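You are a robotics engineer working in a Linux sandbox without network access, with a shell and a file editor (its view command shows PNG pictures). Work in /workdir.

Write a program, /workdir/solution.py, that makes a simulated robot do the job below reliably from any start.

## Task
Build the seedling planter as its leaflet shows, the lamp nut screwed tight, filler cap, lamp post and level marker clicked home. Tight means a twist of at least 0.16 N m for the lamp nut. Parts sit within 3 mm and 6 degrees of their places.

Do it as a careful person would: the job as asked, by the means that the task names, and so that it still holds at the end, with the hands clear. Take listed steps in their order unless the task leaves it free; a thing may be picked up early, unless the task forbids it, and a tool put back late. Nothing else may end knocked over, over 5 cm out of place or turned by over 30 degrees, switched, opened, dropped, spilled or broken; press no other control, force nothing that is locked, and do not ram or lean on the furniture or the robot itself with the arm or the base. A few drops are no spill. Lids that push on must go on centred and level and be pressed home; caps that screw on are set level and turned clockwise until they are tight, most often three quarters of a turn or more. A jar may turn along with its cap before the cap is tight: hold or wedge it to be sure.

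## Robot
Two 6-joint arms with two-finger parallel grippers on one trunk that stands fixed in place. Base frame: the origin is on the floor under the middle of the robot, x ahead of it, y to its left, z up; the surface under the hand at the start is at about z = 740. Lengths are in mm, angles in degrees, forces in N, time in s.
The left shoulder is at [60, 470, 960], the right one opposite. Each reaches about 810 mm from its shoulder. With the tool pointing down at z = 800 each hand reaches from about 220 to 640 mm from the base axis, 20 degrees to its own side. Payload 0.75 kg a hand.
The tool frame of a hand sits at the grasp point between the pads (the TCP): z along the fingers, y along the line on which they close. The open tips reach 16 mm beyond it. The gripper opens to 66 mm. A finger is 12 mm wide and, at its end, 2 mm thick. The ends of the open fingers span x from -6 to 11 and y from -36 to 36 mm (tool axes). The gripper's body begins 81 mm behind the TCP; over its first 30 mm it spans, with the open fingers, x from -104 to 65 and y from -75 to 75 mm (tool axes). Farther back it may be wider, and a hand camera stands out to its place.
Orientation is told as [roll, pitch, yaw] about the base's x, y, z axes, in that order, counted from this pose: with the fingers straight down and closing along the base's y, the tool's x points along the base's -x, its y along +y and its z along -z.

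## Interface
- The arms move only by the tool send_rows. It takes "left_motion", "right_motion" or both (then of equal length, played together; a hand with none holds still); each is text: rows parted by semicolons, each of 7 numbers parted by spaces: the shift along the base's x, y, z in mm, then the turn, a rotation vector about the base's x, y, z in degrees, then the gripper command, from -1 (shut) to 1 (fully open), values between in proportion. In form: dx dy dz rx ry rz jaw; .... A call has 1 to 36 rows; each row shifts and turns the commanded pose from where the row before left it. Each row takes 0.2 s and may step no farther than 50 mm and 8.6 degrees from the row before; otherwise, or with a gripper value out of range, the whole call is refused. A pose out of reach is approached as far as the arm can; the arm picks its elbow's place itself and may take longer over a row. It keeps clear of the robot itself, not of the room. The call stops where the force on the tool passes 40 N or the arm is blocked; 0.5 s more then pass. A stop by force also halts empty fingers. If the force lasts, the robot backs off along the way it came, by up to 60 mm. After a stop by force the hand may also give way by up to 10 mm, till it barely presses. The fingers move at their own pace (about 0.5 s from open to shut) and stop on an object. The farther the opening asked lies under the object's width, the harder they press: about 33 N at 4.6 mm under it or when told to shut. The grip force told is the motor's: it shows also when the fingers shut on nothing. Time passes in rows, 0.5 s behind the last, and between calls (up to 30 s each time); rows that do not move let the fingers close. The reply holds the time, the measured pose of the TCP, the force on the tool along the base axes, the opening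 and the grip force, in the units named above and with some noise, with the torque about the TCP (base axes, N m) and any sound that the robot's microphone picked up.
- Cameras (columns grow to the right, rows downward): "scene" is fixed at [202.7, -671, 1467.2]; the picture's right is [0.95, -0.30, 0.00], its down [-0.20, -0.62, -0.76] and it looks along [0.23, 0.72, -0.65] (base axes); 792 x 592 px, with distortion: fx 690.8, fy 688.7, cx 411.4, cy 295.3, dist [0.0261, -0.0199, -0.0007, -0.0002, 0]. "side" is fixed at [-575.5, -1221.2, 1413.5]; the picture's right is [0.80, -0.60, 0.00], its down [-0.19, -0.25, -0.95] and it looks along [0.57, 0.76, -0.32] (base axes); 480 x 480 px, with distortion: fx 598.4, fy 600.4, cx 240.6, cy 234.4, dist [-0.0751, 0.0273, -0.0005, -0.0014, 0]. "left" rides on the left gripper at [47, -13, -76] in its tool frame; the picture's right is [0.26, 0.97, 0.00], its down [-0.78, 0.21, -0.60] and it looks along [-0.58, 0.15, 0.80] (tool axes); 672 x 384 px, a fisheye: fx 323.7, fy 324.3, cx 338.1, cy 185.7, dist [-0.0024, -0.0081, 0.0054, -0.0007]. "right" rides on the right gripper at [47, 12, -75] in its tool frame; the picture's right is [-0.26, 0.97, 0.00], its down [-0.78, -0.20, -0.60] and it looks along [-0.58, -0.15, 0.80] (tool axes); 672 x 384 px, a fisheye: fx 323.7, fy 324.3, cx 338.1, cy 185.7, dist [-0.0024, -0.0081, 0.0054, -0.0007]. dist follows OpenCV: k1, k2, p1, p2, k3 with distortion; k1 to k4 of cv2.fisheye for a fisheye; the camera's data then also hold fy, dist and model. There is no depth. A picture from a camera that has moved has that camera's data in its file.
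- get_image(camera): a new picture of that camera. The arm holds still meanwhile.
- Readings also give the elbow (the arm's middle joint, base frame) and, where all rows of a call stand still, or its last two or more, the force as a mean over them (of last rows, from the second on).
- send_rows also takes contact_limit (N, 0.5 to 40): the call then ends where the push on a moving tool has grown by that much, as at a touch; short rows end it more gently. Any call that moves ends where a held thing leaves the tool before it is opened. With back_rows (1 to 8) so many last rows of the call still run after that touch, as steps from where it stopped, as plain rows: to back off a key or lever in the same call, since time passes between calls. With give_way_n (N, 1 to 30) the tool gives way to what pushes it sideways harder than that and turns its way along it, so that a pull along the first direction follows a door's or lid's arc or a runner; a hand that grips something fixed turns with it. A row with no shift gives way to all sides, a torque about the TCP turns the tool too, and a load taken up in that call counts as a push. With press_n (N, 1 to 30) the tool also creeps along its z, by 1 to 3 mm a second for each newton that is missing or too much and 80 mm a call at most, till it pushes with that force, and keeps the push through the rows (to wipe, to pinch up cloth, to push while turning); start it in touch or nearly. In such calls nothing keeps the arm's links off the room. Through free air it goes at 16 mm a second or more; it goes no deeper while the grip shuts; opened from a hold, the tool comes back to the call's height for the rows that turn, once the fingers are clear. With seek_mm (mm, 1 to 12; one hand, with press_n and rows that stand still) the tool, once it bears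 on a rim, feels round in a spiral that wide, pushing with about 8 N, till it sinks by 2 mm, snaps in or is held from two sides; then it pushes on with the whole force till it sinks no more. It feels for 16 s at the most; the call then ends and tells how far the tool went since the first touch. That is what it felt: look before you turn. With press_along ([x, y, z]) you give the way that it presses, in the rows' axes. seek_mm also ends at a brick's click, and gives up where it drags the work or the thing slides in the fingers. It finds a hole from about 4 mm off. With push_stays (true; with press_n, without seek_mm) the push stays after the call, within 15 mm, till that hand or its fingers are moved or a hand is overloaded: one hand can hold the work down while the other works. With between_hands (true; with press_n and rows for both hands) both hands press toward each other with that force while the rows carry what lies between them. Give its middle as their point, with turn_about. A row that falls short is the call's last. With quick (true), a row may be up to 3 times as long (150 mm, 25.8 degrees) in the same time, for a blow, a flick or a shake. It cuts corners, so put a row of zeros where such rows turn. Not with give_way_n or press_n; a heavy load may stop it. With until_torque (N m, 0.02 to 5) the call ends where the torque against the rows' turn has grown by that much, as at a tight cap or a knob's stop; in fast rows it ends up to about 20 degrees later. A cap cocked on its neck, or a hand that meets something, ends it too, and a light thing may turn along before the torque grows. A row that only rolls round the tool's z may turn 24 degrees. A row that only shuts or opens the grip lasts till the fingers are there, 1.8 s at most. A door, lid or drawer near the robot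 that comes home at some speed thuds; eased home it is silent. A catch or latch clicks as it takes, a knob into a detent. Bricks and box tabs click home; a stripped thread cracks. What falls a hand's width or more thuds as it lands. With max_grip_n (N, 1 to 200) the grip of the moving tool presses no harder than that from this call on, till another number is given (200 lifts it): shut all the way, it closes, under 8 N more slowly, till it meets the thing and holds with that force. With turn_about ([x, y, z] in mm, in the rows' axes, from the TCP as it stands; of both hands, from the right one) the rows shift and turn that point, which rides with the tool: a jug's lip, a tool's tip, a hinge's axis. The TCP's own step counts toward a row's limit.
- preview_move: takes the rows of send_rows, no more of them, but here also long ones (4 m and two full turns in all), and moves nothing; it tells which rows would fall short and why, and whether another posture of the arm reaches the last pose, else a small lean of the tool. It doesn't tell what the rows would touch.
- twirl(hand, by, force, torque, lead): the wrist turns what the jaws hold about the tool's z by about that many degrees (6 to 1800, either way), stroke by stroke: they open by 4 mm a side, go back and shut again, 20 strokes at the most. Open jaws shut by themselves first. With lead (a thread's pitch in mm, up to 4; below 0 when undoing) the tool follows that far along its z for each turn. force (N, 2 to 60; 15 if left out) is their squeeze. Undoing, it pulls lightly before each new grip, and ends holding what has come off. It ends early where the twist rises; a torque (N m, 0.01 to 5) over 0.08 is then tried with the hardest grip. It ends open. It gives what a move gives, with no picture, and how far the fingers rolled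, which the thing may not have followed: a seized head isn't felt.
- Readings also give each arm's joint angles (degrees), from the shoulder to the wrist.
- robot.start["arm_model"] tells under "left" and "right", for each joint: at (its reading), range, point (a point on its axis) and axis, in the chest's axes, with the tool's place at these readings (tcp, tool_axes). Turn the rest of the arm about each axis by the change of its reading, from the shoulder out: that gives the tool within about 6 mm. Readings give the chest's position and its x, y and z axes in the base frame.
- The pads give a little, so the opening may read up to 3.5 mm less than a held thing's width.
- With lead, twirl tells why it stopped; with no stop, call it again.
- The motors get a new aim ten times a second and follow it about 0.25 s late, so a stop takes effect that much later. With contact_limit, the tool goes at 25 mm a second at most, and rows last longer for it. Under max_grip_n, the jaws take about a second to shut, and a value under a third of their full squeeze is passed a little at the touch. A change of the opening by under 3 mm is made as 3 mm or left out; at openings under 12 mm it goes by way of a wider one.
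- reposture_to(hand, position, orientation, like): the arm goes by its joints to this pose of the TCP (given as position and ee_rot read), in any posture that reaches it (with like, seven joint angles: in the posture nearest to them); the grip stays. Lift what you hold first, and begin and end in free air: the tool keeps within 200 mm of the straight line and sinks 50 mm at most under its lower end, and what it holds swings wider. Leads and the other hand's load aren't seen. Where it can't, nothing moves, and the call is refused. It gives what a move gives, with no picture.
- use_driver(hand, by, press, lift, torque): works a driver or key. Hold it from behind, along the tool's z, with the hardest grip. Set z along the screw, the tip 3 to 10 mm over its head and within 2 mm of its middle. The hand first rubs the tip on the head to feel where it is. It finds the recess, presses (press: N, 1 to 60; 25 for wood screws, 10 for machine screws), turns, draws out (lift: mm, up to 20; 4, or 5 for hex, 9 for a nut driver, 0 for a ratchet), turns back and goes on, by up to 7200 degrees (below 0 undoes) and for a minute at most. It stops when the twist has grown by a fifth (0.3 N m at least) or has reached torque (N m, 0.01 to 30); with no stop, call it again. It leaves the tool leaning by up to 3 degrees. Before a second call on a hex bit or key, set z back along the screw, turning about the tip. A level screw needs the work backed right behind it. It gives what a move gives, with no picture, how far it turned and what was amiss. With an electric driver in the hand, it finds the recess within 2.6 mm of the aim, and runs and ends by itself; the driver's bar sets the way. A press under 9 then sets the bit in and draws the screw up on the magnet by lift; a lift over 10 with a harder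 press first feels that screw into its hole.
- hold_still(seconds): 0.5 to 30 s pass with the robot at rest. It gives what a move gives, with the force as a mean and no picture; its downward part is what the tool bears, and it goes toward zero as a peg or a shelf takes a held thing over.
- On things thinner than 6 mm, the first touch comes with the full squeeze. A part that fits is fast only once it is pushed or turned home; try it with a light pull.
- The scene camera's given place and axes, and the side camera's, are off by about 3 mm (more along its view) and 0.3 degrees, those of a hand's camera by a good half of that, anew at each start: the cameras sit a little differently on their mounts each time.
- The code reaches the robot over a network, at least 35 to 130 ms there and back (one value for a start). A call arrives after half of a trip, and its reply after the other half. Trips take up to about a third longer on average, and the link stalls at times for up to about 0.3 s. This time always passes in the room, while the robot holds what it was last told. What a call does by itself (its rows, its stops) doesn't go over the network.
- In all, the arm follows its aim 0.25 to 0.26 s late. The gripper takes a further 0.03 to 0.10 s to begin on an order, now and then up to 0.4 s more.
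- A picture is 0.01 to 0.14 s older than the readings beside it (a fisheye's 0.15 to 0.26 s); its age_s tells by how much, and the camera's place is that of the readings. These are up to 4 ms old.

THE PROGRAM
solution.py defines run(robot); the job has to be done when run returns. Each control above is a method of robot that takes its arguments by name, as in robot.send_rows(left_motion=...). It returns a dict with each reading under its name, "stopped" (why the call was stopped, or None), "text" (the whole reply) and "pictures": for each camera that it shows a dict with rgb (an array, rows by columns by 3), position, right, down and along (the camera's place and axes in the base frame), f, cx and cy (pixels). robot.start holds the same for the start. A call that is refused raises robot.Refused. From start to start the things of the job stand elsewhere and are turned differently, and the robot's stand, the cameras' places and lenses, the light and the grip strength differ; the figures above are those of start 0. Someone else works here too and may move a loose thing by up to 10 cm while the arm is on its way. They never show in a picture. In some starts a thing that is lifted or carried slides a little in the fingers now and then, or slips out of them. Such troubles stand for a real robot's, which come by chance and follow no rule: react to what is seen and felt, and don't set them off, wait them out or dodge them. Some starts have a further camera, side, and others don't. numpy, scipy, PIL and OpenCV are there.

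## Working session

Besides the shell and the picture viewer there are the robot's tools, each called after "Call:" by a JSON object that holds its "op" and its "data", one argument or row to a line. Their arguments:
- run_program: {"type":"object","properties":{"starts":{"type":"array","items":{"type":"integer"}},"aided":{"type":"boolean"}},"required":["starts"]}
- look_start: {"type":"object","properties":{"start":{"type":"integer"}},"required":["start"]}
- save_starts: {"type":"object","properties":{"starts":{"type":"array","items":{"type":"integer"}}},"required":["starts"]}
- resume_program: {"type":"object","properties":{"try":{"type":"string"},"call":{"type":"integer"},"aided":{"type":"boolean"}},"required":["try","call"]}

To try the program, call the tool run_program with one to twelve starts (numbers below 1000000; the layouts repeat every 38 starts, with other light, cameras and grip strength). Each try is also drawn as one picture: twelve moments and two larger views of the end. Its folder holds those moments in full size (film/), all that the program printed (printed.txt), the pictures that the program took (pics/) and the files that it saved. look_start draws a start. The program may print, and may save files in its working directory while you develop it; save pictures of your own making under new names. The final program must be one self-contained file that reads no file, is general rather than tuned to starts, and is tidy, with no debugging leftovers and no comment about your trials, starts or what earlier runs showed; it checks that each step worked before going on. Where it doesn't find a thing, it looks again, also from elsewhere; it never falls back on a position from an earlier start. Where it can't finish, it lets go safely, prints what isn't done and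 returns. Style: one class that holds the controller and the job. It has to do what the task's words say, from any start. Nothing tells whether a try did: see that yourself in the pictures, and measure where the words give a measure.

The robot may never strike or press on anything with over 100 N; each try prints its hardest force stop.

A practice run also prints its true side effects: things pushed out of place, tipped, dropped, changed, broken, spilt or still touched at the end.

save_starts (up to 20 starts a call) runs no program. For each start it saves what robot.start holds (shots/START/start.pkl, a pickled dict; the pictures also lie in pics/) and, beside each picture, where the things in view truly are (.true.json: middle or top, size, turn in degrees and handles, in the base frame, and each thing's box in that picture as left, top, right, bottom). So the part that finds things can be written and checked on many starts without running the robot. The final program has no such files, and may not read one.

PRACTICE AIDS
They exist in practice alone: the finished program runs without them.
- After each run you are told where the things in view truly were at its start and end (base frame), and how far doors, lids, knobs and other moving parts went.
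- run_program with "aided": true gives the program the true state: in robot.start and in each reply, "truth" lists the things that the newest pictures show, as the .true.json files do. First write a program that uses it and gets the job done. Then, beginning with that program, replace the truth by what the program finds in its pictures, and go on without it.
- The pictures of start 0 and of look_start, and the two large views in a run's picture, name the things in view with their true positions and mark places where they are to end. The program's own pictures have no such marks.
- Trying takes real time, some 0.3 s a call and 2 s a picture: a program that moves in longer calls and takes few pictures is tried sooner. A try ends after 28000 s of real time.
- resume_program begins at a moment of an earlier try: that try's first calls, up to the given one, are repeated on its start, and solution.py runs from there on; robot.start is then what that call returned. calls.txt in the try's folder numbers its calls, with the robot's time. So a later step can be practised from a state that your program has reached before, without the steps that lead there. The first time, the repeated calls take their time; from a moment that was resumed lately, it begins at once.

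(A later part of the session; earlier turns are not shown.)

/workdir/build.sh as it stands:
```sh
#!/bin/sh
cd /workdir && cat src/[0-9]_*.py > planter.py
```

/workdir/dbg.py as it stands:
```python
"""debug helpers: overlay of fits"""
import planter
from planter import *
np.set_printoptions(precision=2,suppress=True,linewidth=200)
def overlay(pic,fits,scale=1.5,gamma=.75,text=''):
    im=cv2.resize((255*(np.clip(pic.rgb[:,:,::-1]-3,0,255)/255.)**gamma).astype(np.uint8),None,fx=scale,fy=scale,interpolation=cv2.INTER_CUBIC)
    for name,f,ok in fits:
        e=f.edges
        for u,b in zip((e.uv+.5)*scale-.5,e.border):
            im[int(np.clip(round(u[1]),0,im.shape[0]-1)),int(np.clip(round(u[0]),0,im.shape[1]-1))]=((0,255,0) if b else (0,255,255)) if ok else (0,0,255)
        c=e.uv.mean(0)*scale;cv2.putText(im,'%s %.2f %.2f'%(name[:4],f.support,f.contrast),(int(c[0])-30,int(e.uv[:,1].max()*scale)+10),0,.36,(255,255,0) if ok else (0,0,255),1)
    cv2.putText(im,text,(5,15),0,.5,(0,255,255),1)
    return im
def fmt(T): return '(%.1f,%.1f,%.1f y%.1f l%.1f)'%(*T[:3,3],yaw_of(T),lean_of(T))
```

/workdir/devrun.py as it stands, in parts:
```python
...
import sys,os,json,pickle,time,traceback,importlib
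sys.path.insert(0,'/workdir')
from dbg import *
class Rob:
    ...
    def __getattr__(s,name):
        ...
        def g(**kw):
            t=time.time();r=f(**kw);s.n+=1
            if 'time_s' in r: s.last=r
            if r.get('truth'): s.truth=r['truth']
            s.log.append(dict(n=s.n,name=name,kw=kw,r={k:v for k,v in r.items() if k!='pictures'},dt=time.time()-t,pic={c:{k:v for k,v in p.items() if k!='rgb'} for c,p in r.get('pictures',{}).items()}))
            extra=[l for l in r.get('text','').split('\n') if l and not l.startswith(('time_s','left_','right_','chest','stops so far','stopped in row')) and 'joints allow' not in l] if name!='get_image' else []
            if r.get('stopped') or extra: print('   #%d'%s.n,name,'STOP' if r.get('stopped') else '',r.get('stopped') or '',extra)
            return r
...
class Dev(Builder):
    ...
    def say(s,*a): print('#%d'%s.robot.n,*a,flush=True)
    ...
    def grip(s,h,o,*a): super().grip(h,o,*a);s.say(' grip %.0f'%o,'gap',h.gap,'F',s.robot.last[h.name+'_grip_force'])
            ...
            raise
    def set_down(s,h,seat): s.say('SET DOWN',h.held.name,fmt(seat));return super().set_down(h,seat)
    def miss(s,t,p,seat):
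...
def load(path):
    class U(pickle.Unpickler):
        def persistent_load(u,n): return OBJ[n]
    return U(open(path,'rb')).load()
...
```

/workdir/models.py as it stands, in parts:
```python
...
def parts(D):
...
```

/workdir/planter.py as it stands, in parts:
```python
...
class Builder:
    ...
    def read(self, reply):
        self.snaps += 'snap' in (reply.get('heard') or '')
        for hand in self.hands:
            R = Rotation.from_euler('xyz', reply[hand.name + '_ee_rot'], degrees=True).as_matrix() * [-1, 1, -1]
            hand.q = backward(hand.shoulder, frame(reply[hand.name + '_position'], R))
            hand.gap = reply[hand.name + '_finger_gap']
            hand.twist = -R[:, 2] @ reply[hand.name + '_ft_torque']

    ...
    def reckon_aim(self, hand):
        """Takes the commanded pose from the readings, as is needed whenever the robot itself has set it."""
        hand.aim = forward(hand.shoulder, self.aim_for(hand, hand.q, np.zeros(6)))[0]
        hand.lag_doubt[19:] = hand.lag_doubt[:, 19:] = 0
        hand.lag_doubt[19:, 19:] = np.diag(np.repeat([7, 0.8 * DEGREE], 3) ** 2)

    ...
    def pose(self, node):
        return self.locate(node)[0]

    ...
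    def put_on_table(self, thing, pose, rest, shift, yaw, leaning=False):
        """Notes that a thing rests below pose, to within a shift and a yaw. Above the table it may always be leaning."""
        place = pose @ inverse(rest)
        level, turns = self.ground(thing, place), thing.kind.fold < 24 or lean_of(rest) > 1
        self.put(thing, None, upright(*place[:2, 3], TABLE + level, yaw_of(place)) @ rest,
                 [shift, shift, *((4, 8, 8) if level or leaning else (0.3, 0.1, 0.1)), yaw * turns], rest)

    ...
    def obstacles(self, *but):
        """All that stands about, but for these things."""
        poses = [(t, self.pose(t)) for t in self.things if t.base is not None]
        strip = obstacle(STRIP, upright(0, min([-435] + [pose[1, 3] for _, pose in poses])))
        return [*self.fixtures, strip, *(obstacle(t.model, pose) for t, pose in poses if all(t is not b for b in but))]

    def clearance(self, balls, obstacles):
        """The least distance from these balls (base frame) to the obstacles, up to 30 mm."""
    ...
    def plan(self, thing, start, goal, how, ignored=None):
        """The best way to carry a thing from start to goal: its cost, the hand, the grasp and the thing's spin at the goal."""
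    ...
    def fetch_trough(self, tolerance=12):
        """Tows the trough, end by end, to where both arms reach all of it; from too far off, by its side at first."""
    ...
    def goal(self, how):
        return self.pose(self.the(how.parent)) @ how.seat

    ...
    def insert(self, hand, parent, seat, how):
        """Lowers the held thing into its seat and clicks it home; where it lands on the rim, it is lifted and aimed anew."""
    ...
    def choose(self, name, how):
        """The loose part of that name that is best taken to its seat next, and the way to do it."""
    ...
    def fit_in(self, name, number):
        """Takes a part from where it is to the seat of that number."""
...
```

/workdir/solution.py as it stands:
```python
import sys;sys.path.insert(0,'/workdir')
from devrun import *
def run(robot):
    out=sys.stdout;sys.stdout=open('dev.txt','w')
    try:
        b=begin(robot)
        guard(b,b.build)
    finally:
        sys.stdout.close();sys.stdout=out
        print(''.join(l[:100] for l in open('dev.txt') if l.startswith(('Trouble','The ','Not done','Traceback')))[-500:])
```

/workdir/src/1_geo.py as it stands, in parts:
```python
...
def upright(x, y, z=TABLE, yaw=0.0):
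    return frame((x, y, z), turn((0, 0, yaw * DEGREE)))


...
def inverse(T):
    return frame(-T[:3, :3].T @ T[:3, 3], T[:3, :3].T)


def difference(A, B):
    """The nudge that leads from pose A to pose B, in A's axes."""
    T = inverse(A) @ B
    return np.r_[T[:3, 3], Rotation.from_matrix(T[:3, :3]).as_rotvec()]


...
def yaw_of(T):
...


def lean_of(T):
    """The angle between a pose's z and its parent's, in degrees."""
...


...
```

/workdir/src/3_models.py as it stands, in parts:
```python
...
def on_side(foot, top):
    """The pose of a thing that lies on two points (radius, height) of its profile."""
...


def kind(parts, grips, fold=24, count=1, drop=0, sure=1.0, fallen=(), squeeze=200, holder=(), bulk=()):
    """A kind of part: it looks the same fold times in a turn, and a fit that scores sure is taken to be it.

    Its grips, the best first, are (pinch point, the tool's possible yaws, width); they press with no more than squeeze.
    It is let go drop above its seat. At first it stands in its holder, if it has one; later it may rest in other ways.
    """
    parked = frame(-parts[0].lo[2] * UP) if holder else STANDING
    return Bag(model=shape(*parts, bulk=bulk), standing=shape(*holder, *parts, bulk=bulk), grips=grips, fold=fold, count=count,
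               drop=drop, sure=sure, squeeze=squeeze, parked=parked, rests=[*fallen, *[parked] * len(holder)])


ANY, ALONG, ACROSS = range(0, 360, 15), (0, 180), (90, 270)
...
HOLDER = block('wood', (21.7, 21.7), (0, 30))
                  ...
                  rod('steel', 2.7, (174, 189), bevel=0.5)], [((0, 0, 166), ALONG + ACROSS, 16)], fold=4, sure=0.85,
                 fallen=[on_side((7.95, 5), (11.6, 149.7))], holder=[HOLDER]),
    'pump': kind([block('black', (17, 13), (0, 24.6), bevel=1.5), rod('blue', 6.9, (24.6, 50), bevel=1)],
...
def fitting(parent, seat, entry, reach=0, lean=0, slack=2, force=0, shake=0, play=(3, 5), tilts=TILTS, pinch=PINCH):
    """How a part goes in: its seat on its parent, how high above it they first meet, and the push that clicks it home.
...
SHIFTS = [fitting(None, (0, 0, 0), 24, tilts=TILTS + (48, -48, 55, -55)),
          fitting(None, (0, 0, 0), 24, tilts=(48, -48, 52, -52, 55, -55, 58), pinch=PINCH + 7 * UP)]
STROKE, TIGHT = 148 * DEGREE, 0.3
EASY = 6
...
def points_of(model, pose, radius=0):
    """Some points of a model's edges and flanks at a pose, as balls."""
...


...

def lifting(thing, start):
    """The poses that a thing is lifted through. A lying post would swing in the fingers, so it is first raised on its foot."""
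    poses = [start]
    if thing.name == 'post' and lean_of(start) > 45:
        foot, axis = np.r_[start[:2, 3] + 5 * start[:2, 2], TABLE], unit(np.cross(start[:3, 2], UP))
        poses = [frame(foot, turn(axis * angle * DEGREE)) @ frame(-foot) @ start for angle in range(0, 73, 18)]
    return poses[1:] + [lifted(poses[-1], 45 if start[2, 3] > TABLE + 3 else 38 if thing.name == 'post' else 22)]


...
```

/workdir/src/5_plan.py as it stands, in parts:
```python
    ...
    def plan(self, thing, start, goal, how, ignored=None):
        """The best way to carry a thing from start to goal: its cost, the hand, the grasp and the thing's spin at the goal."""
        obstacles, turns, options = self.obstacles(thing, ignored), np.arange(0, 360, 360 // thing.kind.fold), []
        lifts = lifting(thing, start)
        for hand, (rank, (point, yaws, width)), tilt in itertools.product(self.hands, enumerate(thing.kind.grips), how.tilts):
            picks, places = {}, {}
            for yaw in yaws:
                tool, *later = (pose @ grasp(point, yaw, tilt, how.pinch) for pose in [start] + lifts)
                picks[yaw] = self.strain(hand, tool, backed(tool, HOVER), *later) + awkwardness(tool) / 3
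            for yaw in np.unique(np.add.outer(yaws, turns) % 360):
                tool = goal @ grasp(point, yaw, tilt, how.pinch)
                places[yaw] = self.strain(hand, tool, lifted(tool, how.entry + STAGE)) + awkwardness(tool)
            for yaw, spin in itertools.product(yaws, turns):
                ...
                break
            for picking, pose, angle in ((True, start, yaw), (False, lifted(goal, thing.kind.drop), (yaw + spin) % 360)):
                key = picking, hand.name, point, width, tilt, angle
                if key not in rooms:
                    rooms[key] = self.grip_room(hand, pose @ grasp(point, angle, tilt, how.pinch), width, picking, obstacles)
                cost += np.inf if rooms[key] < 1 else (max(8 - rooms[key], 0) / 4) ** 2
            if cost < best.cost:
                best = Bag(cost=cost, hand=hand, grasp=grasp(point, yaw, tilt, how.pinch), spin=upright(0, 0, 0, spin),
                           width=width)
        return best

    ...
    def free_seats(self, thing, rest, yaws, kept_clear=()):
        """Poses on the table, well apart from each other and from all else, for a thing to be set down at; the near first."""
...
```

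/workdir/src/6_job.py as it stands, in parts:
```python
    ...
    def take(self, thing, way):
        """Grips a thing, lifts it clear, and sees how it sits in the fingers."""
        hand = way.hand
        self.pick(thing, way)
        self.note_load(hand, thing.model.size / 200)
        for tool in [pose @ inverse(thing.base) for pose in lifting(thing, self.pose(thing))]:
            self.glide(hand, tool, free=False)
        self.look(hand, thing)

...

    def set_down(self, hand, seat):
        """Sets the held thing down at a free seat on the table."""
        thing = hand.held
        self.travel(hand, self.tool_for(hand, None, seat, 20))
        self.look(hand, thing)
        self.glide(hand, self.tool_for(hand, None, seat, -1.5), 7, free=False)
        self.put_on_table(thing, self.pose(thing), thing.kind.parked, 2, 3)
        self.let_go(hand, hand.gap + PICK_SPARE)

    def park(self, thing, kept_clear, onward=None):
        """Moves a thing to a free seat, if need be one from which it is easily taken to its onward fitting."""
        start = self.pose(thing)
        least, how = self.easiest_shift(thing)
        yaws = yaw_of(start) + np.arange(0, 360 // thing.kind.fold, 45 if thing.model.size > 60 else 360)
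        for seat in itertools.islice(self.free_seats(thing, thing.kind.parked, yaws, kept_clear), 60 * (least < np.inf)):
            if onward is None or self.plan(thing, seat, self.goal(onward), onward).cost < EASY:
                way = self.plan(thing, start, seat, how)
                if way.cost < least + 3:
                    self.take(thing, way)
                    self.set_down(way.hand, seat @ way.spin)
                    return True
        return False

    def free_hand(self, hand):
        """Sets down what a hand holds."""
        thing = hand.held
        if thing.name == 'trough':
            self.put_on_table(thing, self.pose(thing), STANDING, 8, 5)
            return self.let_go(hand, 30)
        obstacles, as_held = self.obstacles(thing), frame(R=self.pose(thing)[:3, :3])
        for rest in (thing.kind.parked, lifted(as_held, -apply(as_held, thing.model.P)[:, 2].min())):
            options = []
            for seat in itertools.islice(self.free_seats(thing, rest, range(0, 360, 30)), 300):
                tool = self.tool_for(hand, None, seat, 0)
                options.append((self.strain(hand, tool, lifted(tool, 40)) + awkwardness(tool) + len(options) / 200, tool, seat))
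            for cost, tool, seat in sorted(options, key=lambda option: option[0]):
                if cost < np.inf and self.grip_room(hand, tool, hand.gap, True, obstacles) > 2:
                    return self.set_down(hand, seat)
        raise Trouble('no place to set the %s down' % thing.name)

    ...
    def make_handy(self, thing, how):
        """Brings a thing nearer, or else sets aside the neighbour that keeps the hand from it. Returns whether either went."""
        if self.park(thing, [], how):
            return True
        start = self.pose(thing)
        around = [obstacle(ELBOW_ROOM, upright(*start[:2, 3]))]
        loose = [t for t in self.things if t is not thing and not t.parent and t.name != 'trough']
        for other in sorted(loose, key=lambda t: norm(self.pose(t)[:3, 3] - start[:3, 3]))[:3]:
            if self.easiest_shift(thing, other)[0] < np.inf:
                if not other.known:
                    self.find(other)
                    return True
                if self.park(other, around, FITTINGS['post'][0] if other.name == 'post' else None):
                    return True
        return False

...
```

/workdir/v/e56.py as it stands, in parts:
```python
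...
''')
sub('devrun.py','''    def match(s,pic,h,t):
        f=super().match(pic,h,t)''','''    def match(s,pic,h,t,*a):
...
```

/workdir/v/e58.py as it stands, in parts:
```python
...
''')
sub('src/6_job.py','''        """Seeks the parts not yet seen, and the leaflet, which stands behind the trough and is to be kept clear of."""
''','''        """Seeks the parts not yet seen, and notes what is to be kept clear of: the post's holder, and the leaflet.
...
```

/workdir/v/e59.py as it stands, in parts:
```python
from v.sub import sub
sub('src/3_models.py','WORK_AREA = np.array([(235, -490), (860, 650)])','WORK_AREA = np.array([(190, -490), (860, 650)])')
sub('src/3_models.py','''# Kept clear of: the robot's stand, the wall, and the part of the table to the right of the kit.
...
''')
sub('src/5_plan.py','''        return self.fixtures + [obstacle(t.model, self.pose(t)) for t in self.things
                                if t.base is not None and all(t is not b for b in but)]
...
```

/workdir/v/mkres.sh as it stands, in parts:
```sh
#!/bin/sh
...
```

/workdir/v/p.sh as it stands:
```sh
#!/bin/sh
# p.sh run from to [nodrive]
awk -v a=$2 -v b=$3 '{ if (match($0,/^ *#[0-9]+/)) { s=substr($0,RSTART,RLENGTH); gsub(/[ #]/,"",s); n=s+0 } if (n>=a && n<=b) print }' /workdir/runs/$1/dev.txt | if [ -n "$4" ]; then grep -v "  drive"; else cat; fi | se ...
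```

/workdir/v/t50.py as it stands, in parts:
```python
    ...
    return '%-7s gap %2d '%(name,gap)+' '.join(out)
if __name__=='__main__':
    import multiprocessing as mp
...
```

```bash
cd /workdir
sed -n 1,110p src/1_geo.py
cat > v/t52.py <<'E'
"""fallen parts: can they be fitted? t52.py n_per layouts..."""
import sys;sys.path.insert(0,'/workdir')
from v.dry import *
def save(b): return (b.x.copy(),b.P.copy(),[dict(t.__dict__) for t in b.things+b.hands],b.jostled)
def back(b,s):
    b.x,b.P,b.jostled=s[0].copy(),s[1].copy(),s[3]
    for t,d in zip(b.things+b.hands,s[2]): t.__dict__.clear();t.__dict__.update(d)
def go(a):
    k,N,names=a;rng=np.random.default_rng(k);b=Dry(k,False);b.fetch_trough();out=[]
    for n,fs in FITTINGS.items():
        for j in range(len(fs)):
            fallen=[r for r in KINDS[n].rests if lean_of(r)>1]
            if fallen and j in(0,) and (not names or n in names):
                s=save(b);res=[]
                t0,_=b.choose(n,fs[j]);s=save(b);p0=b.pose(t0)[:2,3];g=b.goal(fs[j])[:2,3]
                for i in range(N):
                    back(b,s);t=t0
                    obs=b.obstacles(t)
                    for _ in range(500):
                        rest=fallen[rng.integers(len(fallen))]
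                        p=p0+(g-p0)*rng.uniform(0,.6)+rng.normal(0,35,2);T=upright(*p,yaw=rng.uniform(0,360))@rest
                        if b.clearance(points_of(t.model,T,0),obs)>2 and p[0]>215 and (abs(difference(b.pose(b.the('trough')),upright(*p))[:2])>(150,62)).any(): break
                    b.put(t,None,T,[0]*6,rest);t.lost=True;b.notes=[];c=time.time()
                    others=[o for o in b.all(n) if o is not t]
                    for o in others: o.name='x'+n
                    try: b.fit_in(n,j);res.append('%d'%len([x for x in b.notes if x!='LIMIT'])+'L'*('LIMIT' in b.notes))
                    except Trouble as e: res.append('F');out.append('   FAIL %d %s (%.0f,%.0f) axis %.0f %s %s'%(k,n,*p,yaw_of(T@inverse(rest)),e,b.notes))
                    res[-1]+='(%.0fs)'%(time.time()-c) if time.time()-c>12 else ''
                back(b,s);out.append('%d %s %s'%(k,n,' '.join(res)))
            b.fit_in(n,j)
    return '\n'.join(out)
if __name__=='__main__':
    import multiprocessing as mp
    N=int(sys.argv[1]);ks=[int(a) for a in sys.argv[2:] if a.isdigit()];names=[a for a in sys.argv[2:] if not a.isdigit()]
    for r in mp.Pool(2).imap(go,[(k,N,names) for k in ks]): print(r,flush=True)
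E
time OMP_NUM_THREADS=1 timeout 550 python v/t52.py 8 30 5
```

```text
"""Builds the seedling planter with two soft arms and their hand cameras.

Models of the parts are fitted to the edges in the hand cameras' pictures. One Kalman filter holds the
parts' poses and the errors of the arms' readings. The arms are driven in joint space, ahead of their
friction. Lengths are in mm; angles are in radians, but yaw and tilt are in degrees.
"""
import itertools
import math
from types import SimpleNamespace as Bag

import cv2
import numpy as np
from scipy.linalg import block_diag
from scipy.spatial.transform import Rotation

TABLE = 740.0
DEGREE = math.pi / 180
UP = np.array([0.0, 0.0, 1.0])
QUADRANTS = np.array([(-1, -1), (-1, 1), (1, -1), (1, 1)])


# ---------------------------------------------------------------- poses

def skew(v):
    return np.array([[0, -v[2], v[1]], [v[2], 0, -v[0]], [-v[1], v[0], 0]])


def turn(v):
    """Rotation matrix of a rotation vector."""
    return cv2.Rodrigues(np.array(v, float))[0]


def frame(p=(0, 0, 0), R=None):
    T = np.eye(4)
    T[:3, 3] = p
    if R is not None:
        T[:3, :3] = R
    return T


def upright(x, y, z=TABLE, yaw=0.0):
    return frame((x, y, z), turn((0, 0, yaw * DEGREE)))


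def nudge(v):
    """The pose of a shift and a rotation vector."""
    return frame(v[:3], turn(v[3:]))


def inverse(T):
    return frame(-T[:3, :3].T @ T[:3, 3], T[:3, :3].T)


def difference(A, B):
    """The nudge that leads from pose A to pose B, in A's axes."""
    T = inverse(A) @ B
    return np.r_[T[:3, 3], Rotation.from_matrix(T[:3, :3]).as_rotvec()]


def adjoint(T):
    """Carries a small nudge from T's frame to its parent's."""
    A = np.zeros((6, 6))
    A[:3, :3] = A[3:, 3:] = T[:3, :3]
    A[:3, 3:] = skew(T[:3, 3]) @ T[:3, :3]
    return A


def apply(T, P):
    return np.asarray(P, float) @ T[:3, :3].T + T[:3, 3]


def norm(v):
    return np.linalg.norm(v, axis=-1)


def unit(v):
    return v / (norm(v)[..., None] + 1e-12)


def yaw_of(T):
    return math.atan2(T[1, 0], T[0, 0]) / DEGREE


def lean_of(T):
    """The angle between a pose's z and its parent's, in degrees."""
    return math.acos(np.clip(T[2, 2], -1, 1)) / DEGREE


def wrap(angle, period=360.0):
    return (angle + period / 2) % period - period / 2


def pointing(yaw, tilt):
    """The tool's orientation, its fingers swung from straight down toward yaw by tilt."""
    return frame(R=turn((0, 0, yaw * DEGREE)) @ turn((0, (180 - tilt) * DEGREE, 0)))


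# ---------------------------------------------------------------- shapes

# Per colour: log brightness, log red/blue and log greenness, each against the table top; then their spreads.
COLOURS = ['table', 'white', 'black', 'brown', 'blue', 'red', 'green', 'clear', 'wood', 'steel']
TINTS = np.array([(-0.1, 0, 0), (0.25, 0.24, -0.015), (-1.15, 0.08, -0.01), (-0.8, 0.6, -0.01), (-0.4, -0.85, 0.07),
                  (-0.4, 1.25, -0.45), (-0.3, -0.03, 0.19), (-0.05, 0.11, 0.012), (-0.2, 0.9, 0.05),
                  (-0.15, 0.08, -0.01)])
SPREADS = np.array([(0.3, 0.032, 0.018), (0.3, 0.05, 0.022), (0.35, 0.09, 0.05), (0.35, 0.15, 0.045), (0.35, 0.3, 0.08),
                    (0.4, 0.35, 0.2), (0.4, 0.08, 0.07), (0.25, 0.035, 0.02), (0.35, 0.2, 0.06), (0.3, 0.04, 0.02)])
STEEL = COLOURS.index('steel')
TO_TINT = np.array([(1 / 3, 1 / 3, 1 / 3), (1, 0, -1), (-0.5, 1, -0.5)], np.float32)


   FAIL 30 pump (255,117) axis 140 no way to carry the pump []
   FAIL 30 pump (348,120) axis -62 no way to carry the pump []
   FAIL 30 pump (261,105) axis 157 no way to carry the pump []
   FAIL 30 pump (371,126) axis -151 no way to carry the pump []
   FAIL 30 pump (286,109) axis -152 no way to carry the pump []
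30 pump 2 2 F F 2 F F F
   FAIL 30 float (285,148) axis 140 no way to carry the float ['capL0/-10P', 'capL0/-10P', 'capL0/-10P']
   FAIL 30 float (330,169) axis -122 no way to carry the float []
   FAIL 30 float (328,137) axis -35 no way to carry the float []
30 float F(14s) 1 3(55s) F 2 1 2 F
   FAIL 30 marker (270,-89) axis -138 no way to carry the marker []
   FAIL 30 marker (281,-118) axis 163 no way to carry the marker []
   FAIL 30 marker (285,-72) axis 99 no way to carry the marker []
   FAIL 30 marker (257,-105) axis 157 no way to carry the marker []
   FAIL 30 marker (309,-126) axis 77 no way to carry the marker []
   FAIL 30 marker (320,-120) axis 75 no way to carry the marker []
30 marker 2(29s) F F F F F F 1
30 pot 1 2 1 1 1 2 2 1
30 plug 1 1 1 1 1 1 1 2
   FAIL 30 dome (304,-213) axis -171 no way to carry the dome []
   FAIL 30 dome (298,-236) axis -163 no way to carry the dome []
30 dome F 1 1 F 1 1 1 2
   FAIL 30 post (715,-333) axis -124 no way to carry the post []
   FAIL 30 post (581,-134) axis -5 no way to carry the post []
   FAIL 30 post (538,-141) axis -2 no way to carry the post []
   FAIL 30 post (581,-151) axis -8 no way to carry the post []
   FAIL 30 post (479,-135) axis -19 no way to carry the post []
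   FAIL 30 post (530,-123) axis 9 no way to carry the post []
   FAIL 30 post (615,-110) axis 99 no way to carry the post []
   FAIL 30 post (726,-358) axis -171 no way to carry the post []
30 post F F F F F F F F
   FAIL 5 pump (259,156) axis 136 no way to carry the pump []
   FAIL 5 pump (284,128) axis 151 no way to carry the pump []
   FAIL 5 pump (269,150) axis 146 no way to carry the pump []
5 pump 2 2 2 2 F F F 2
   FAIL 5 float (242,156) axis -169 no way to carry the float []
5 float 2 2 2 2 2 1 F 2
   FAIL 5 marker (327,-103) axis 59 no way to carry the marker []
   FAIL 5 marker (287,-93) axis 99 no way to carry the marker []
   FAIL 5 marker (227,-151) axis -143 no way to carry the marker []
   FAIL 5 marker (244,-101) axis -177 no way to carry the marker []
   FAIL 5 marker (257,-125) axis 174 no way to carry the marker []
5 marker 2(23s) F 2 F 1 F F F
5 pot 1 1 1 1 2(46s) 1 1 1
   FAIL 5 plug (242,331) axis 143 no way to carry the plug []
5 plug 1 1 1 1 1 1 1 F
   FAIL 5 dome (292,-307) axis -154 no way to carry the dome []
5 dome 2(45s) 1 1 1 1 F 1 2
   FAIL 5 post (581,-276) axis 28 no way to carry the post []
   FAIL 5 post (633,-270) axis -75 no way to carry the post []
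   FAIL 5 post (740,-282) axis -39 no way to carry the post []
   FAIL 5 post (625,-299) axis -65 no way to carry the post []
   FAIL 5 post (633,-298) axis 123 no way to carry the post []
   FAIL 5 post (630,-268) axis 46 no way to carry the post []
   FAIL 5 post (738,-345) axis 52 no way to carry the post []
5 post F F F F F 1 F F
real	4m48.602s
user	9m26.085s
sys	0m0.133s
```

```bash
cd /workdir; cp -r src src_bak2; cat > v/e60.py <<'E'
from v.sub import sub
M,P,J='src/3_models.py','src/5_plan.py','src/6_job.py'
sub(M,'''fallen=(), squeeze=200, holder=(), bulk=()):''','''fallen=(), waist=(), squeeze=200, holder=(), bulk=()):''')
sub(M,'''    It is let go drop above its seat. At first it stands in its holder, if it has one; later it may rest in other ways.
''','''    It is let go drop above its seat. At first it stands in its holder, if it has one; later it may rest in other ways.
    A long one is carried lying by the grips at its waist.
''')
sub(M,'''               drop=drop, sure=sure, squeeze=squeeze, parked=parked, rests=[*fallen, *[parked] * len(holder)])''',
'''               drop=drop, sure=sure, squeeze=squeeze, parked=parked, rests=[*fallen, *[parked] * len(holder)],
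               waist=waist or grips)''')
sub(M,'''                 fallen=[on_side((7.95, 5), (11.6, 149.7))], holder=[HOLDER]),''',
'''                 fallen=[on_side((7.95, 5), (11.6, 149.7))], waist=[((0, 0, 92), ALONG, 16)], holder=[HOLDER]),''')
sub(M,'''STROKE, TIGHT =''','''# The way to move a fallen thing as it lies.
FLAT = fitting(None, (0, 0, 0), 24, tilts=[side * tilt for tilt in (90, 75, 105, 60, 120, 45, 135) for side in (1, -1)])
STROKE, TIGHT =''')
sub(M,'''def lifting(thing, start):
    """The poses that a thing is lifted through. A lying post would swing in the fingers, so it is first raised on its foot."""
    poses = [start]
    if thing.name == 'post' and lean_of(start) > 45:''','''def lifting(thing, start, how):
    """The poses that a thing is lifted through. A lying post held by its head would swing, so it is first raised on its foot."""
    poses = [start]
    if thing.name == 'post' and lean_of(start) > 45 and how is not FLAT:''')
sub(P,'''        obstacles, turns, options = self.obstacles(thing, ignored), np.arange(0, 360, 360 // thing.kind.fold), []
        lifts = lifting(thing, start)
        for hand, (rank, (point, yaws, width)), tilt in itertools.product(self.hands, enumerate(thing.kind.grips), how.tilts):''',
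'''        obstacles, lifts, options = self.obstacles(thing, ignored), lifting(thing, start, how), []
        grips, turns = (thing.kind.waist, [0]) if how is FLAT else (thing.kind.grips, range(0, 360, 360 // thing.kind.fold))
        for hand, (rank, (point, yaws, width)), tilt in itertools.product(self.hands, enumerate(grips), how.tilts):''')
sub(P,'''                           width=width)
        return best''','''                           width=width, how=how)
        return best''')
sub(J,'''lifting(thing, self.pose(thing))]''','''lifting(thing, self.pose(thing), way.how)]''')
sub(J,'''    def set_down(self, hand, seat):
        """Sets the held thing down at a free seat on the table."""''','''    def set_down(self, hand, seat, rest):
        """Sets the held thing down at a free seat on the table, where it has that rest."""''')
sub(J,'''self.put_on_table(thing, self.pose(thing), thing.kind.parked, 2, 3)''','''self.put_on_table(thing, self.pose(thing), rest, 2, 3)''')
sub(J,'''self.set_down(way.hand, seat @ way.spin)
                    return True
        return False
''','''self.set_down(way.hand, seat @ way.spin, thing.kind.parked)
                    return True
        return False

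    def lay_anew(self, thing):
        """Moves a fallen thing, as it lies, to where it is easily stood up. Returns whether it went."""
        start, rest = self.pose(thing), thing.rest
        least = self.plan(thing, start, start, FLAT).cost if lean_of(rest) > 45 else np.inf
        for seat in itertools.islice(self.free_seats(thing, rest, range(0, 360, 45)), 160 * (least < np.inf)):
            way = self.plan(thing, start, seat, FLAT)
            if way.cost < least + 3:
                if self.plan(thing, seat, upright(*seat[:2, 3]) @ thing.kind.parked, SHIFTS[0]).cost < EASY:
                    self.take(thing, way)
                    self.set_down(way.hand, seat, rest)
                    return True
        return False
''')
sub(J,'''return self.set_down(hand, seat)''','''return self.set_down(hand, seat, thing.kind.parked)''')
sub(J,'''        if self.park(thing, [], how):
            return True''','''        if self.park(thing, [], how) or self.lay_anew(thing):
            return True''')
sub('devrun.py','''def set_down(s,h,seat): s.say('SET DOWN',h.held.name,fmt(seat));return super().set_down(h,seat)''','''def set_down(s,h,seat,r): s.say('SET DOWN',h.held.name,fmt(seat));return super().set_down(h,seat,r)''')
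E
PYTHONPATH=. python v/e60.py && ./build.sh; (time OMP_NUM_THREADS=1 timeout 560 python v/t52.py 8 30 5) 2>&1
```

```text
30 pump 2 2 3(13s) 3 2 2 3(43s) 3L
30 float 2 1 2(28s) 3 2 1 2 2
30 marker 2(30s) 2 2 2(33s) 2 2 2(32s) 1
30 pot 1 2 1 1 1 2 2 1
30 plug 1 1 1 1 1 1 1 2
30 dome 2(13s) 1 1 2(16s) 1 1 1 2
   FAIL 30 post (615,-110) axis 99 no way to carry the post []
30 post 2 2 2 2 2 2 F 2
5 pump 2 2 2 2 3 2(23s) 3(53s) 2
5 float 2 2 2 2 2 1 3(15s) 2
5 marker 2(24s) 2 2 2 1 2(37s) 2 2
5 pot 1 1 1 1 2(77s) 1 1 1
5 plug 1 1 1 1 1 1 1 2
5 dome 2(70s) 1 1 1 1 2(13s) 1 2
   FAIL 5 post (633,-270) axis -75 no way to carry the post []
   FAIL 5 post (740,-282) axis -39 no way to carry the post []
   FAIL 5 post (738,-345) axis 52 no way to carry the post []
5 post 2 F F 2 3 1 2 F

real	8m19.769s
user	14m15.113s
sys	0m0.305s
```

```bash
cd /workdir; v/mkres.sh 043_start106 130 3; tail -3 runs/043_start106/calls.txt
```

```text
128 221.3 s get_image
129 244.9 s send_rows
130 246.1 s send_rows
```

Call:
{"op": "resume_program", "data": {
  "try": "043_start106",
  "call": 130,
  "aided": true
}}

```text
start 106: the program ran to its end; ended at 363 s after 53 calls; force stops 0; side effects: none; picture: runs/044_start106/film.png
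truly, at the start (base frame, mm): planter trough middle [570.0, 27.0, 771.0], turned -90.0 degrees; water pump middle [366.0, 110.0, 765.0], turned -93.0 degrees; level float middle [435.0, 117.0, 782.0], turned -106.0 degrees; planter deck middle [492.0, 277.0, 757.0], turned -7.0 degrees; net pot middle [436.0, 451.0, 760.0], turned -82.0 degrees; seedling plug middle [341.0, 418.0, 770.0], turned -84.0 degrees; grow dome middle [371.0, -398.0, 760.0], turned -113.0 degrees; net pot middle [521.0, 397.0, 760.0], turned -102.0 degrees; seedling plug middle [503.0, 481.0, 770.0], turned -70.0 degrees; grow dome middle [443.0, -383.0, 760.0], turned -90.0 degrees; net pot middle [603.0, 399.0, 760.0], turned -92.0 degrees; seedling plug middle [571.0, 455.0, 770.0], turned -5.0 degrees; grow dome middle [547.0, -392.0, 760.0], turned -75.0 degrees; net pot middle [782.0, 301.0, 760.0], turned -77.0 degrees; seedling plug middle [734.0, 364.0, 770.0], turned 30.0 degrees; grow dome middle [732.0, -383.0, 760.0], turned -117.0 degrees
truly, at the end (base frame, mm): planter trough middle [397.0, 7.0, 771.0], turned 179.0 degrees; water pump middle [442.0, -4.0, 771.0], turned 179.0 degrees; level float middle [291.0, -2.0, 788.0], turned -105.0 degrees; planter deck middle [492.0, 277.0, 757.0], turned -7.0 degrees; net pot middle [436.0, 451.0, 760.0], turned -82.0 degrees; seedling plug middle [341.0, 418.0, 770.0], turned -84.0 degrees; grow dome middle [371.0, -398.0, 760.0], turned -113.0 degrees; net pot middle [521.0, 397.0, 760.0], turned -102.0 degrees; seedling plug middle [503.0, 481.0, 770.0], turned -70.0 degrees; grow dome middle [443.0, -383.0, 760.0], turned -90.0 degrees; net pot middle [603.0, 399.0, 760.0], turned -92.0 degrees; seedling plug middle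 [571.0, 455.0, 770.0], turned -5.0 degrees; grow dome middle [547.0, -392.0, 760.0], turned -75.0 degrees; net pot middle [782.0, 301.0, 760.0], turned -77.0 degrees; seedling plug middle [734.0, 364.0, 770.0], turned 30.0 degrees; grow dome middle [732.0, -383.0, 760.0], turned -117.0 degrees
The steps are done
```

```bash
cd /workdir; W=200 v/p.sh 044_start106 130 190 1; cat v/s.sh; grep -h "Trouble" runs/03[6-9]_*/dev.txt runs/03[6-9]_*/printed.txt runs/04[03]_*/dev.txt 2>/dev/null | sort | uniq -c | sort -rn
```

```text
#130 CHECKPOINT fetch_trough t=246 real 257
#130 CHECKPOINT fit_in pump t=246 real 257
#130 PICK pump (309.4,267.8,753.1 y-95.8 l90.0) left cost 0.4 tilt 0 [-41. 19. 41. 1. 31. 143.]
#132 look l pump[0.70/0.52/97] d=[-0. -0. -0.1 0. -0.4 -0.]
#137 grip 0 gap 32.8 F 32.4
#139 look l pump[1.00/0.91/77] d=[-0. 0.6 -0.3 1.5 0.3 -0.1]
#139 SET DOWN pump (249.5,320.0,753.0 y90.0 l90.0)
#141 look l pump[] d=[-0.8 -0. -0.6 0. -0. -0.1]
#143 grip 51 gap 50.8 F 0.0
#144 PICK pump (249.0,320.0,753.0 y89.9 l90.0) left cost 6.9 tilt 38 [-23. 35. 21. -14. 71. 165.]
#146 look l pump[0.79/0.60/96] d=[0.1 -0. 0.2 -0. -0.2 0.]
#153 grip 0 gap 12.6 F 33.1
#155 look l pump[0.67/0.38/24] d=[0. -0.3 0.1 0.1 0.1 0.2]
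#158 look l pump[0.67/0.57/24] d=[-0.3 -0.4 -0.3 0.6 -0.4 -0.2] trough[0.82/0.67/134] d=[-0.7 -1.1 -0. -0. 0. 0.]
#161 look l pump[] d=[-0.1 0.2 0.3 -0.6 0.5 0.2] trough[0.90/0.67/76] d=[-0.1 0. -0. -0. 0. -0.]
#161 miss pump [-0.3 2. 0.8 -0.3 0.6 0.2]
#162 miss pump [0.3 1.2 0.3 0.1 0. 0.1]
#163 grip 23 gap 22.6 F 0.0
#165 look l pump[0.94/0.82/62] d=[-0.4 -0.3 0.2 -0.2 0.4 0.3] trough[0.63/0.72/135] d=[0. -0.2 -0. 0. 0. 0.1]
#165 miss pump [-0.4 0. 0.2 -0.2 0.4 0.2]
#165 CHECKPOINT fit_in float t=334 real 391
#165 PICK float (343.4,179.3,739.9 y-0.2 l0.1) left cost 0.0 tilt 0 [-45. 28. 16. 1. 46. -122.]
#167 look l float[0.97/0.82/90] d=[-0.5 -0.3 0. 0. -0. 0.]
#172 grip 0 gap 6.4 F 32.9
#174 look l float[0.93/0.74/43] d=[-0.2 -0.3 1.2 1.5 0.1 -0.]
#176 look l float[] d=[0.6 0.3 0.4 0. -0.1 -0.] trough[0.80/0.83/139] d=[0.6 0.1 -0. -0. -0. 0.1]
#179 look l float[] d=[-0.2 0.1 -0.2 0. 0. 0.] trough[0.74/0.53/124] d=[-0.1 0.2 0. 0. -0. 0.]
#179 miss float [-0.6 0.7 2.6 0.3 -0.1 0.3]
#180 miss float [-0.5 -0.1 1.1 -0.1 0.2 0.2]
#181 grip 17 gap 17.6 F 0.0
#183 look l float[0.92/0.46/79] d=[0.7 -0.2 0.8 0.1 0.2 0.1] trough[0.89/0.86/153] d=[0.5 -0.2 0. -0. 0. 0.1]
#183 miss float [0.2 -0.2 0.8 0.1 0.2 -0.]
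The steps are done
#183 CHECKPOINT end t=363 real 438
trough(395.3,25.5,739.8 y178.6 l0.1); deck(491.7,276.8,739.5 y-7.6 l0.1); head(494.9,-301.6,740.2 y172.4 l0.1); post(683.1,-299.0,740.0 y-1.0 l0.2); pump(440.0,-3.8,746.0 y178.8 l0.4); pot(604.3,399.4
left off [-0.08 0.31 -0.21 -0.76 -1.04 1.63] sag [0. -0.02 -0.01 -0.03 -0.13 0.] shift [-3.5 3.89 0.6] lag [-0.08 -0.16 -0.05 -0.56 -0.32 -0.3 0.16 1.26 0.43 0.16 0.2 0.15]
right off [0.26 0.75 -0.88 -2.27 2.24 -4.29] sag [0. -0.03 0. 0.17 0.13 0.] shift [-0.59 3.48 0.07] lag [-0.08 -0.16 -0.06 -0.48 -0.24 -0.3 0.15 1.23 0.29 0.11 0.21 0.2]
#!/bin/sh
for d in /workdir/runs/$1*; do echo "== $d"; f=$d/dev.txt; [ -f $f ] || f=$d/printed.txt; grep -v "  drive\|  roll" $f | cut -c1-${2:-170} | grep "Trouble\|PICK\|SET\|LOST\|STOP\|thud\|crack\|!\|rror\|Not done\|built\|CHECKPOINT end\|reach"; done
      9     raise Trouble('the %s is not to be found' % thing.name)
      7 Trouble: the deck does not sit in its place.
      6 Trouble: the pump slipped out.
      6 Trouble: the head slipped out.
      5 Trouble: the trough is not where it was.
      5 Trouble: the cap has been moved.
      5 Trouble: no way to carry the pump.
      4 planter.Trouble: the pot is not to be found
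      4 Trouble: the pot has been moved.
      4 Trouble: the float does not go in.
      4 Trouble: the cap is not where it was.
      3 Trouble: the pot does not go in.
      3 Trouble: the marker has been moved.
      2 planter.Trouble: the marker is not to be found
      2 Trouble: the trough has been moved.
      2 Trouble: the right hand was held up.
      2 Trouble: the pot does not sit in its place.
      2 Trouble: the post does not go in.
      2 Trouble: the plug does not sit in its place.
      2 Trouble: the nut does not sit in its place.
      2 Trouble: the marker is not where it was.
      2 Trouble: the float is not where it was.
      2 Trouble: the dome does not sit in its place.
      2 Trouble: the deck slipped out.
      2 Trouble: the cap was missed.
      1 planter.Trouble: the post is not to be found
      1 planter.Trouble: the dome is not to be found
      1 planter.Trouble: the cap is not to be found
      1 Trouble: the pump is not where it was.
      1 Trouble: the pump has been moved.
      1 Trouble: the pump does not sit in its place.
      1 Trouble: the pot is not where it was.
      1 Trouble: the post slipped out.
      1 Trouble: the nut does not get tight.
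      1 Trouble: the marker was missed.
      1 Trouble: the left hand was held up.
      1 Trouble: the dome was missed.
      1 Trouble: the dome is not where it was.
      1 Trouble: the deck is not where it was.
```

```bash
cd /workdir; for f in runs/0[34]*/dev.txt runs/0[34]*/printed.txt; do n=$(grep -c "slipped out\|slid down" $f); [ $n -gt 0 ] && echo $f $(grep -h "slipped out\|slid down" $f | sort | uniq -c | tr '\n' ' ') $(grep -h "built\|Not done" $f | cut -c1-40); done; cat dev_solution.py
```

```text
runs/038_start59/dev.txt 1 Trouble: the head slipped out. 2 Trouble: the pump slipped out. The planter is built.
runs/038_start76/dev.txt 1 Trouble: the head slipped out. The planter is built.
runs/040_start96/dev.txt 1 Trouble: the pump slipped out. The planter is built.
runs/042_start95/dev.txt 1 Trouble: the pump has slid down in the fingers.
runs/043_start103/dev.txt 1 Trouble: the deck slipped out. The planter is built.
runs/043_start106/dev.txt 1 Trouble: the pump slipped out. Not done: fit the pump, fit the float, f
runs/032_start41/printed.txt 1 Trouble: the post slipped out. The planter is built.
runs/033_start58/printed.txt 1 Trouble: the head slipped out. 1 Trouble: the nut slipped out. 1 Trouble: the pump slipped out.
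runs/033_start66/printed.txt 1 Trouble: the nut slipped out. 1 Trouble: the pump slipped out.
runs/035_start38/printed.txt 1 Trouble: the deck slipped out.
runs/037_start42/printed.txt 1 Trouble: the head slipped out. The planter is built.
runs/037_start64/printed.txt 1 Trouble: the post slipped out.
runs/037_start65/printed.txt 1 Trouble: the head slipped out. The planter is built.
runs/038_start59/printed.txt 1 Trouble: the head slipped out. 2 Trouble: the pump slipped out. The planter is built.
runs/038_start76/printed.txt 1 Trouble: the head slipped out. The planter is built.
runs/039_start86/printed.txt 1 Trouble: the deck slipped out. The planter is built.
runs/040_start96/printed.txt 1 Trouble: the pump slipped out. The planter is built.
runs/042_start95/printed.txt 1 Trouble: the pump has slid down in the fingers.
runs/043_start103/printed.txt 1 Trouble: the deck slipped out. The planter is built.
runs/043_start106/printed.txt 1 Trouble: the pump slipped out. Not done: fit the pump, fit the float, f
import sys;sys.path.insert(0,'/workdir')
from devrun import *
def run(robot):
    out=sys.stdout;sys.stdout=open('dev.txt','w')
    try:
        b=begin(robot)
        guard(b,b.build)
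    finally:
        sys.stdout.close();sys.stdout=out
        print(''.join(l[:100] for l in open('dev.txt') if l.startswith(('Trouble','The ','Not done','Traceback')))[-500:])
```

```bash
cd /workdir; cat > v/t53.py <<'E'
import sys,glob,pickle,numpy as np,re,os
for d in sorted(glob.glob('runs/0[34]*')):
    if not os.path.exists(d+'/log.pkl'): continue
    f=d+'/dev.txt' if os.path.exists(d+'/dev.txt') else d+'/printed.txt'
    names=re.findall(r'Trouble: the (\w+) slipped out',open(f).read())
    if not names: continue
    L=[l for l in pickle.load(open(d+'/log.pkl','rb')) if l['name']=='send_rows']
    for i,l in enumerate(L):
        if 'left the tool' in (l['r'].get('stopped') or ''):
            h='left' if 'left_motion' in l['kw'] else 'right'
            j=max(k for k in range(i) if 'max_grip_n' in L[k]['kw'])
            p0=np.array(L[j]['r'][h+'_position']);p=np.array(l['r'][h+'_position'])
            print(d[5:],names,l['n'],'calls after grip',i-j,l['r']['stopped'][:18],'of',l['kw'][h+'_motion'].count(';')+1,'moved',(p-p0).round(0),'dt %.1f'%(l['r']['time_s']-L[j]['r']['time_s']),'F',L[j]['r'][h+'_grip_force'])
E
python v/t53.py; ls runs/043_start104 | tr '\n' ' '; grep CHECKPOINT runs/043_start104/dev.txt | cut -c1-60
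```

```text
032_start41 ['post'] 532 calls after grip 1 stopped in row 7 ( of 7 moved [ 1.  1. 38.] dt 2.1 F 33.1
033_start58 ['pump', 'head', 'nut'] 36 calls after grip 2 stopped in row 8 ( of 11 moved [-177.   17.   32.] dt 4.6 F 25.5
033_start58 ['pump', 'head', 'nut'] 525 calls after grip 1 stopped in row 5 ( of 5 moved [ 0.  0. 21.] dt 2.1 F 25.2
033_start58 ['pump', 'head', 'nut'] 564 calls after grip 7 stopped in row 9 ( of 14 moved [ 10. 153. 214.] dt 15.2 F 25.0
033_start66 ['pump', 'nut'] 123 calls after grip 2 stopped in row 6 ( of 29 moved [  6.  -3. 189.] dt 4.9 F 32.8
033_start66 ['pump', 'nut'] 527 calls after grip 7 stopped in row 7 ( of 16 moved [-26. 170. 211.] dt 14.5 F 32.6
035_start38 ['deck'] 241 calls after grip 2 stopped in row 7 ( of 31 moved [  6. -29. 119.] dt 4.5 F 25.0
037_start42 ['head'] 483 calls after grip 2 stopped in row 7 ( of 17 moved [ -1.   2. 245.] dt 5.1 F 32.7
037_start64 ['post'] 514 calls after grip 1 stopped in row 7 ( of 7 moved [ 0. -1. 38.] dt 2.5 F 33.1
037_start65 ['head'] 504 calls after grip 2 stopped in row 5 ( of 16 moved [ -1.   1. 155.] dt 4.8 F 33.2
038_start59 ['pump', 'pump', 'head'] 143 calls after grip 2 stopped in row 6 ( of 21 moved [  5. -12. 173.] dt 4.7 F 31.1
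038_start59 ['pump', 'pump', 'head'] 153 calls after grip 1 stopped in row 7 ( of 7 moved [-2.  1. 43.] dt 2.4 F 31.4
038_start59 ['pump', 'pump', 'head'] 512 calls after grip 2 stopped in row 4 ( of 17 moved [  2.   0. 117.] dt 4.3 F 31.0
038_start76 ['head'] 545 calls after grip 2 stopped in row 5 ( of 17 moved [  2.  -3. 126.] dt 4.5 F 19.7
040_start96 ['pump'] 36 calls after grip 2 stopped in row 8 ( of 11 moved [-174.   12.   37.] dt 4.5 F 29.7
043_start103 ['deck'] 170 calls after grip 2 stopped in row 6 ( of 31 moved [ -7. -14. 113.] dt 4.1 F 21.7
043_start103 ['deck'] 266 calls after grip 8 stopped in row 6 ( of 6 moved [-151. -372.   43.] dt 15.8 F 21.4
043_start106 ['pump'] 124 calls after grip 2 stopped in row 6 ( of 25 moved [  6.  -4. 183.] dt 4.8 F 33.1
calls.txt ck_000.pkl ck_026.pkl ck_030.pkl ck_109.pkl ck_133.pkl ck_153.pkl ck_170.pkl ck_189.pkl ck_214.pkl ck_234.pkl ck_254.pkl ck_272.pkl ck_289.pkl ck_312.pkl ck_333.pkl ck_350.pkl ck_372.pkl ck_392.pkl ck_415.pkl ck_440.pkl ck_461.pkl ck_482.pkl ck_501.pkl ck_524.pkl ck_601.pkl dev.txt film film.png log.pkl ov pics printed.txt solution.py #0 CHECKPOINT survey  t=0 real 0
#26 CHECKPOINT find_all  t=42 real 78
#30 CHECKPOINT fetch_trough  t=50 real 90
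#109 CHECKPOINT fit_in pump t=193 real 304
#133 CHECKPOINT fit_in float t=235 real 372
#153 CHECKPOINT fit_in deck t=271 real 433
#170 CHECKPOINT fit_in marker t=303 real 483
#189 CHECKPOINT fit_in cap t=336 real 537
#214 CHECKPOINT fit_in pot t=378 real 624
#234 CHECKPOINT fit_in pot t=412 real 686
#254 CHECKPOINT fit_in pot t=442 real 740
#272 CHECKPOINT fit_in pot t=470 real 826
#289 CHECKPOINT fit_in plug t=499 real 928
#312 CHECKPOINT fit_in plug t=533 real 1019
#333 CHECKPOINT fit_in plug t=565 real 1132
#350 CHECKPOINT fit_in plug t=592 real 1223
#372 CHECKPOINT fit_in dome t=634 real 1322
#392 CHECKPOINT fit_in dome t=672 real 1465
#415 CHECKPOINT fit_in dome t=718 real 1638
#440 CHECKPOINT fit_in dome t=774 real 1790
#461 CHECKPOINT fit_in post t=809 real 1926
#482 CHECKPOINT fit_in head t=843 real 2059
#501 CHECKPOINT fit_in nut t=876 real 2165
#524 CHECKPOINT tighten  t=913 real 2265
#601 CHECKPOINT end t=1058 real 2860
```

```bash
cd /workdir; python - <<'E'
s=open('devrun.py').read()
if 'class Drop' not in s:
    s=s.replace("""            t=time.time();r=f(**kw);s.n+=1""","""            if s.__dict__.get('cut') and name=='send_rows':
                k=[k for k in kw if k.endswith('_motion')][0];rows=kw[k].split(';');s.cut=False
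                kw[k]=';'.join(rows[:-2]+[' '.join(x.split()[:6]+['1']) for x in rows[-2:]])
            t=time.time();r=f(**kw);s.n+=1""")
    s=s.replace("OBJ={","""class Drop(Dev):
    \"\"\"practice only: lets parts fall early in the carry, to exercise the recovery\"\"\"
    todo=();armed=False
    def take(s,t,w):
        super().take(t,w)
        if t.name in s.todo and s.the('trough').base[0,3]<440: s.todo=[n for n in s.todo if n!=t.name];s.armed=True
    def send(s,h,aims,*a,**k):
        if s.armed and h.held and len(aims)>8:
            s.armed=False;r=int(np.random.default_rng(int(abs(h.q[0])*1e6)).integers(3,10));s.robot.cut=True
            super().send(h,aims[:r+2],*a,**k);s.say('LET FALL',h.held and h.held.name,r,h.held and fmt(s.pose(h.held)))
            s.reckon_aim(h);s.grip(h,0);return False
        return super().send(h,aims,*a,**k)
OBJ={""")
    open('devrun.py','w').write(s)
E
sed -e "s/b=begin(robot)/b=begin(robot,None,Drop);b.todo=['pump','deck','post','head','nut']/" dev_solution.py > drop_solution.py; cp drop_solution.py solution.py; cat solution.py; sed -i 's/Trouble\\|PICK/Trouble\\|LET FALL\\|PICK/' v/s.sh
```

```text
import sys;sys.path.insert(0,'/workdir')
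from devrun import *
def run(robot):
    out=sys.stdout;sys.stdout=open('dev.txt','w')
    try:
        b=begin(robot,None,Drop);b.todo=['pump','deck','post','head','nut']
        guard(b,b.build)
    finally:
        sys.stdout.close();sys.stdout=out
        print(''.join(l[:100] for l in open('dev.txt') if l.startswith(('Trouble','The ','Not done','Traceback')))[-500:])
```

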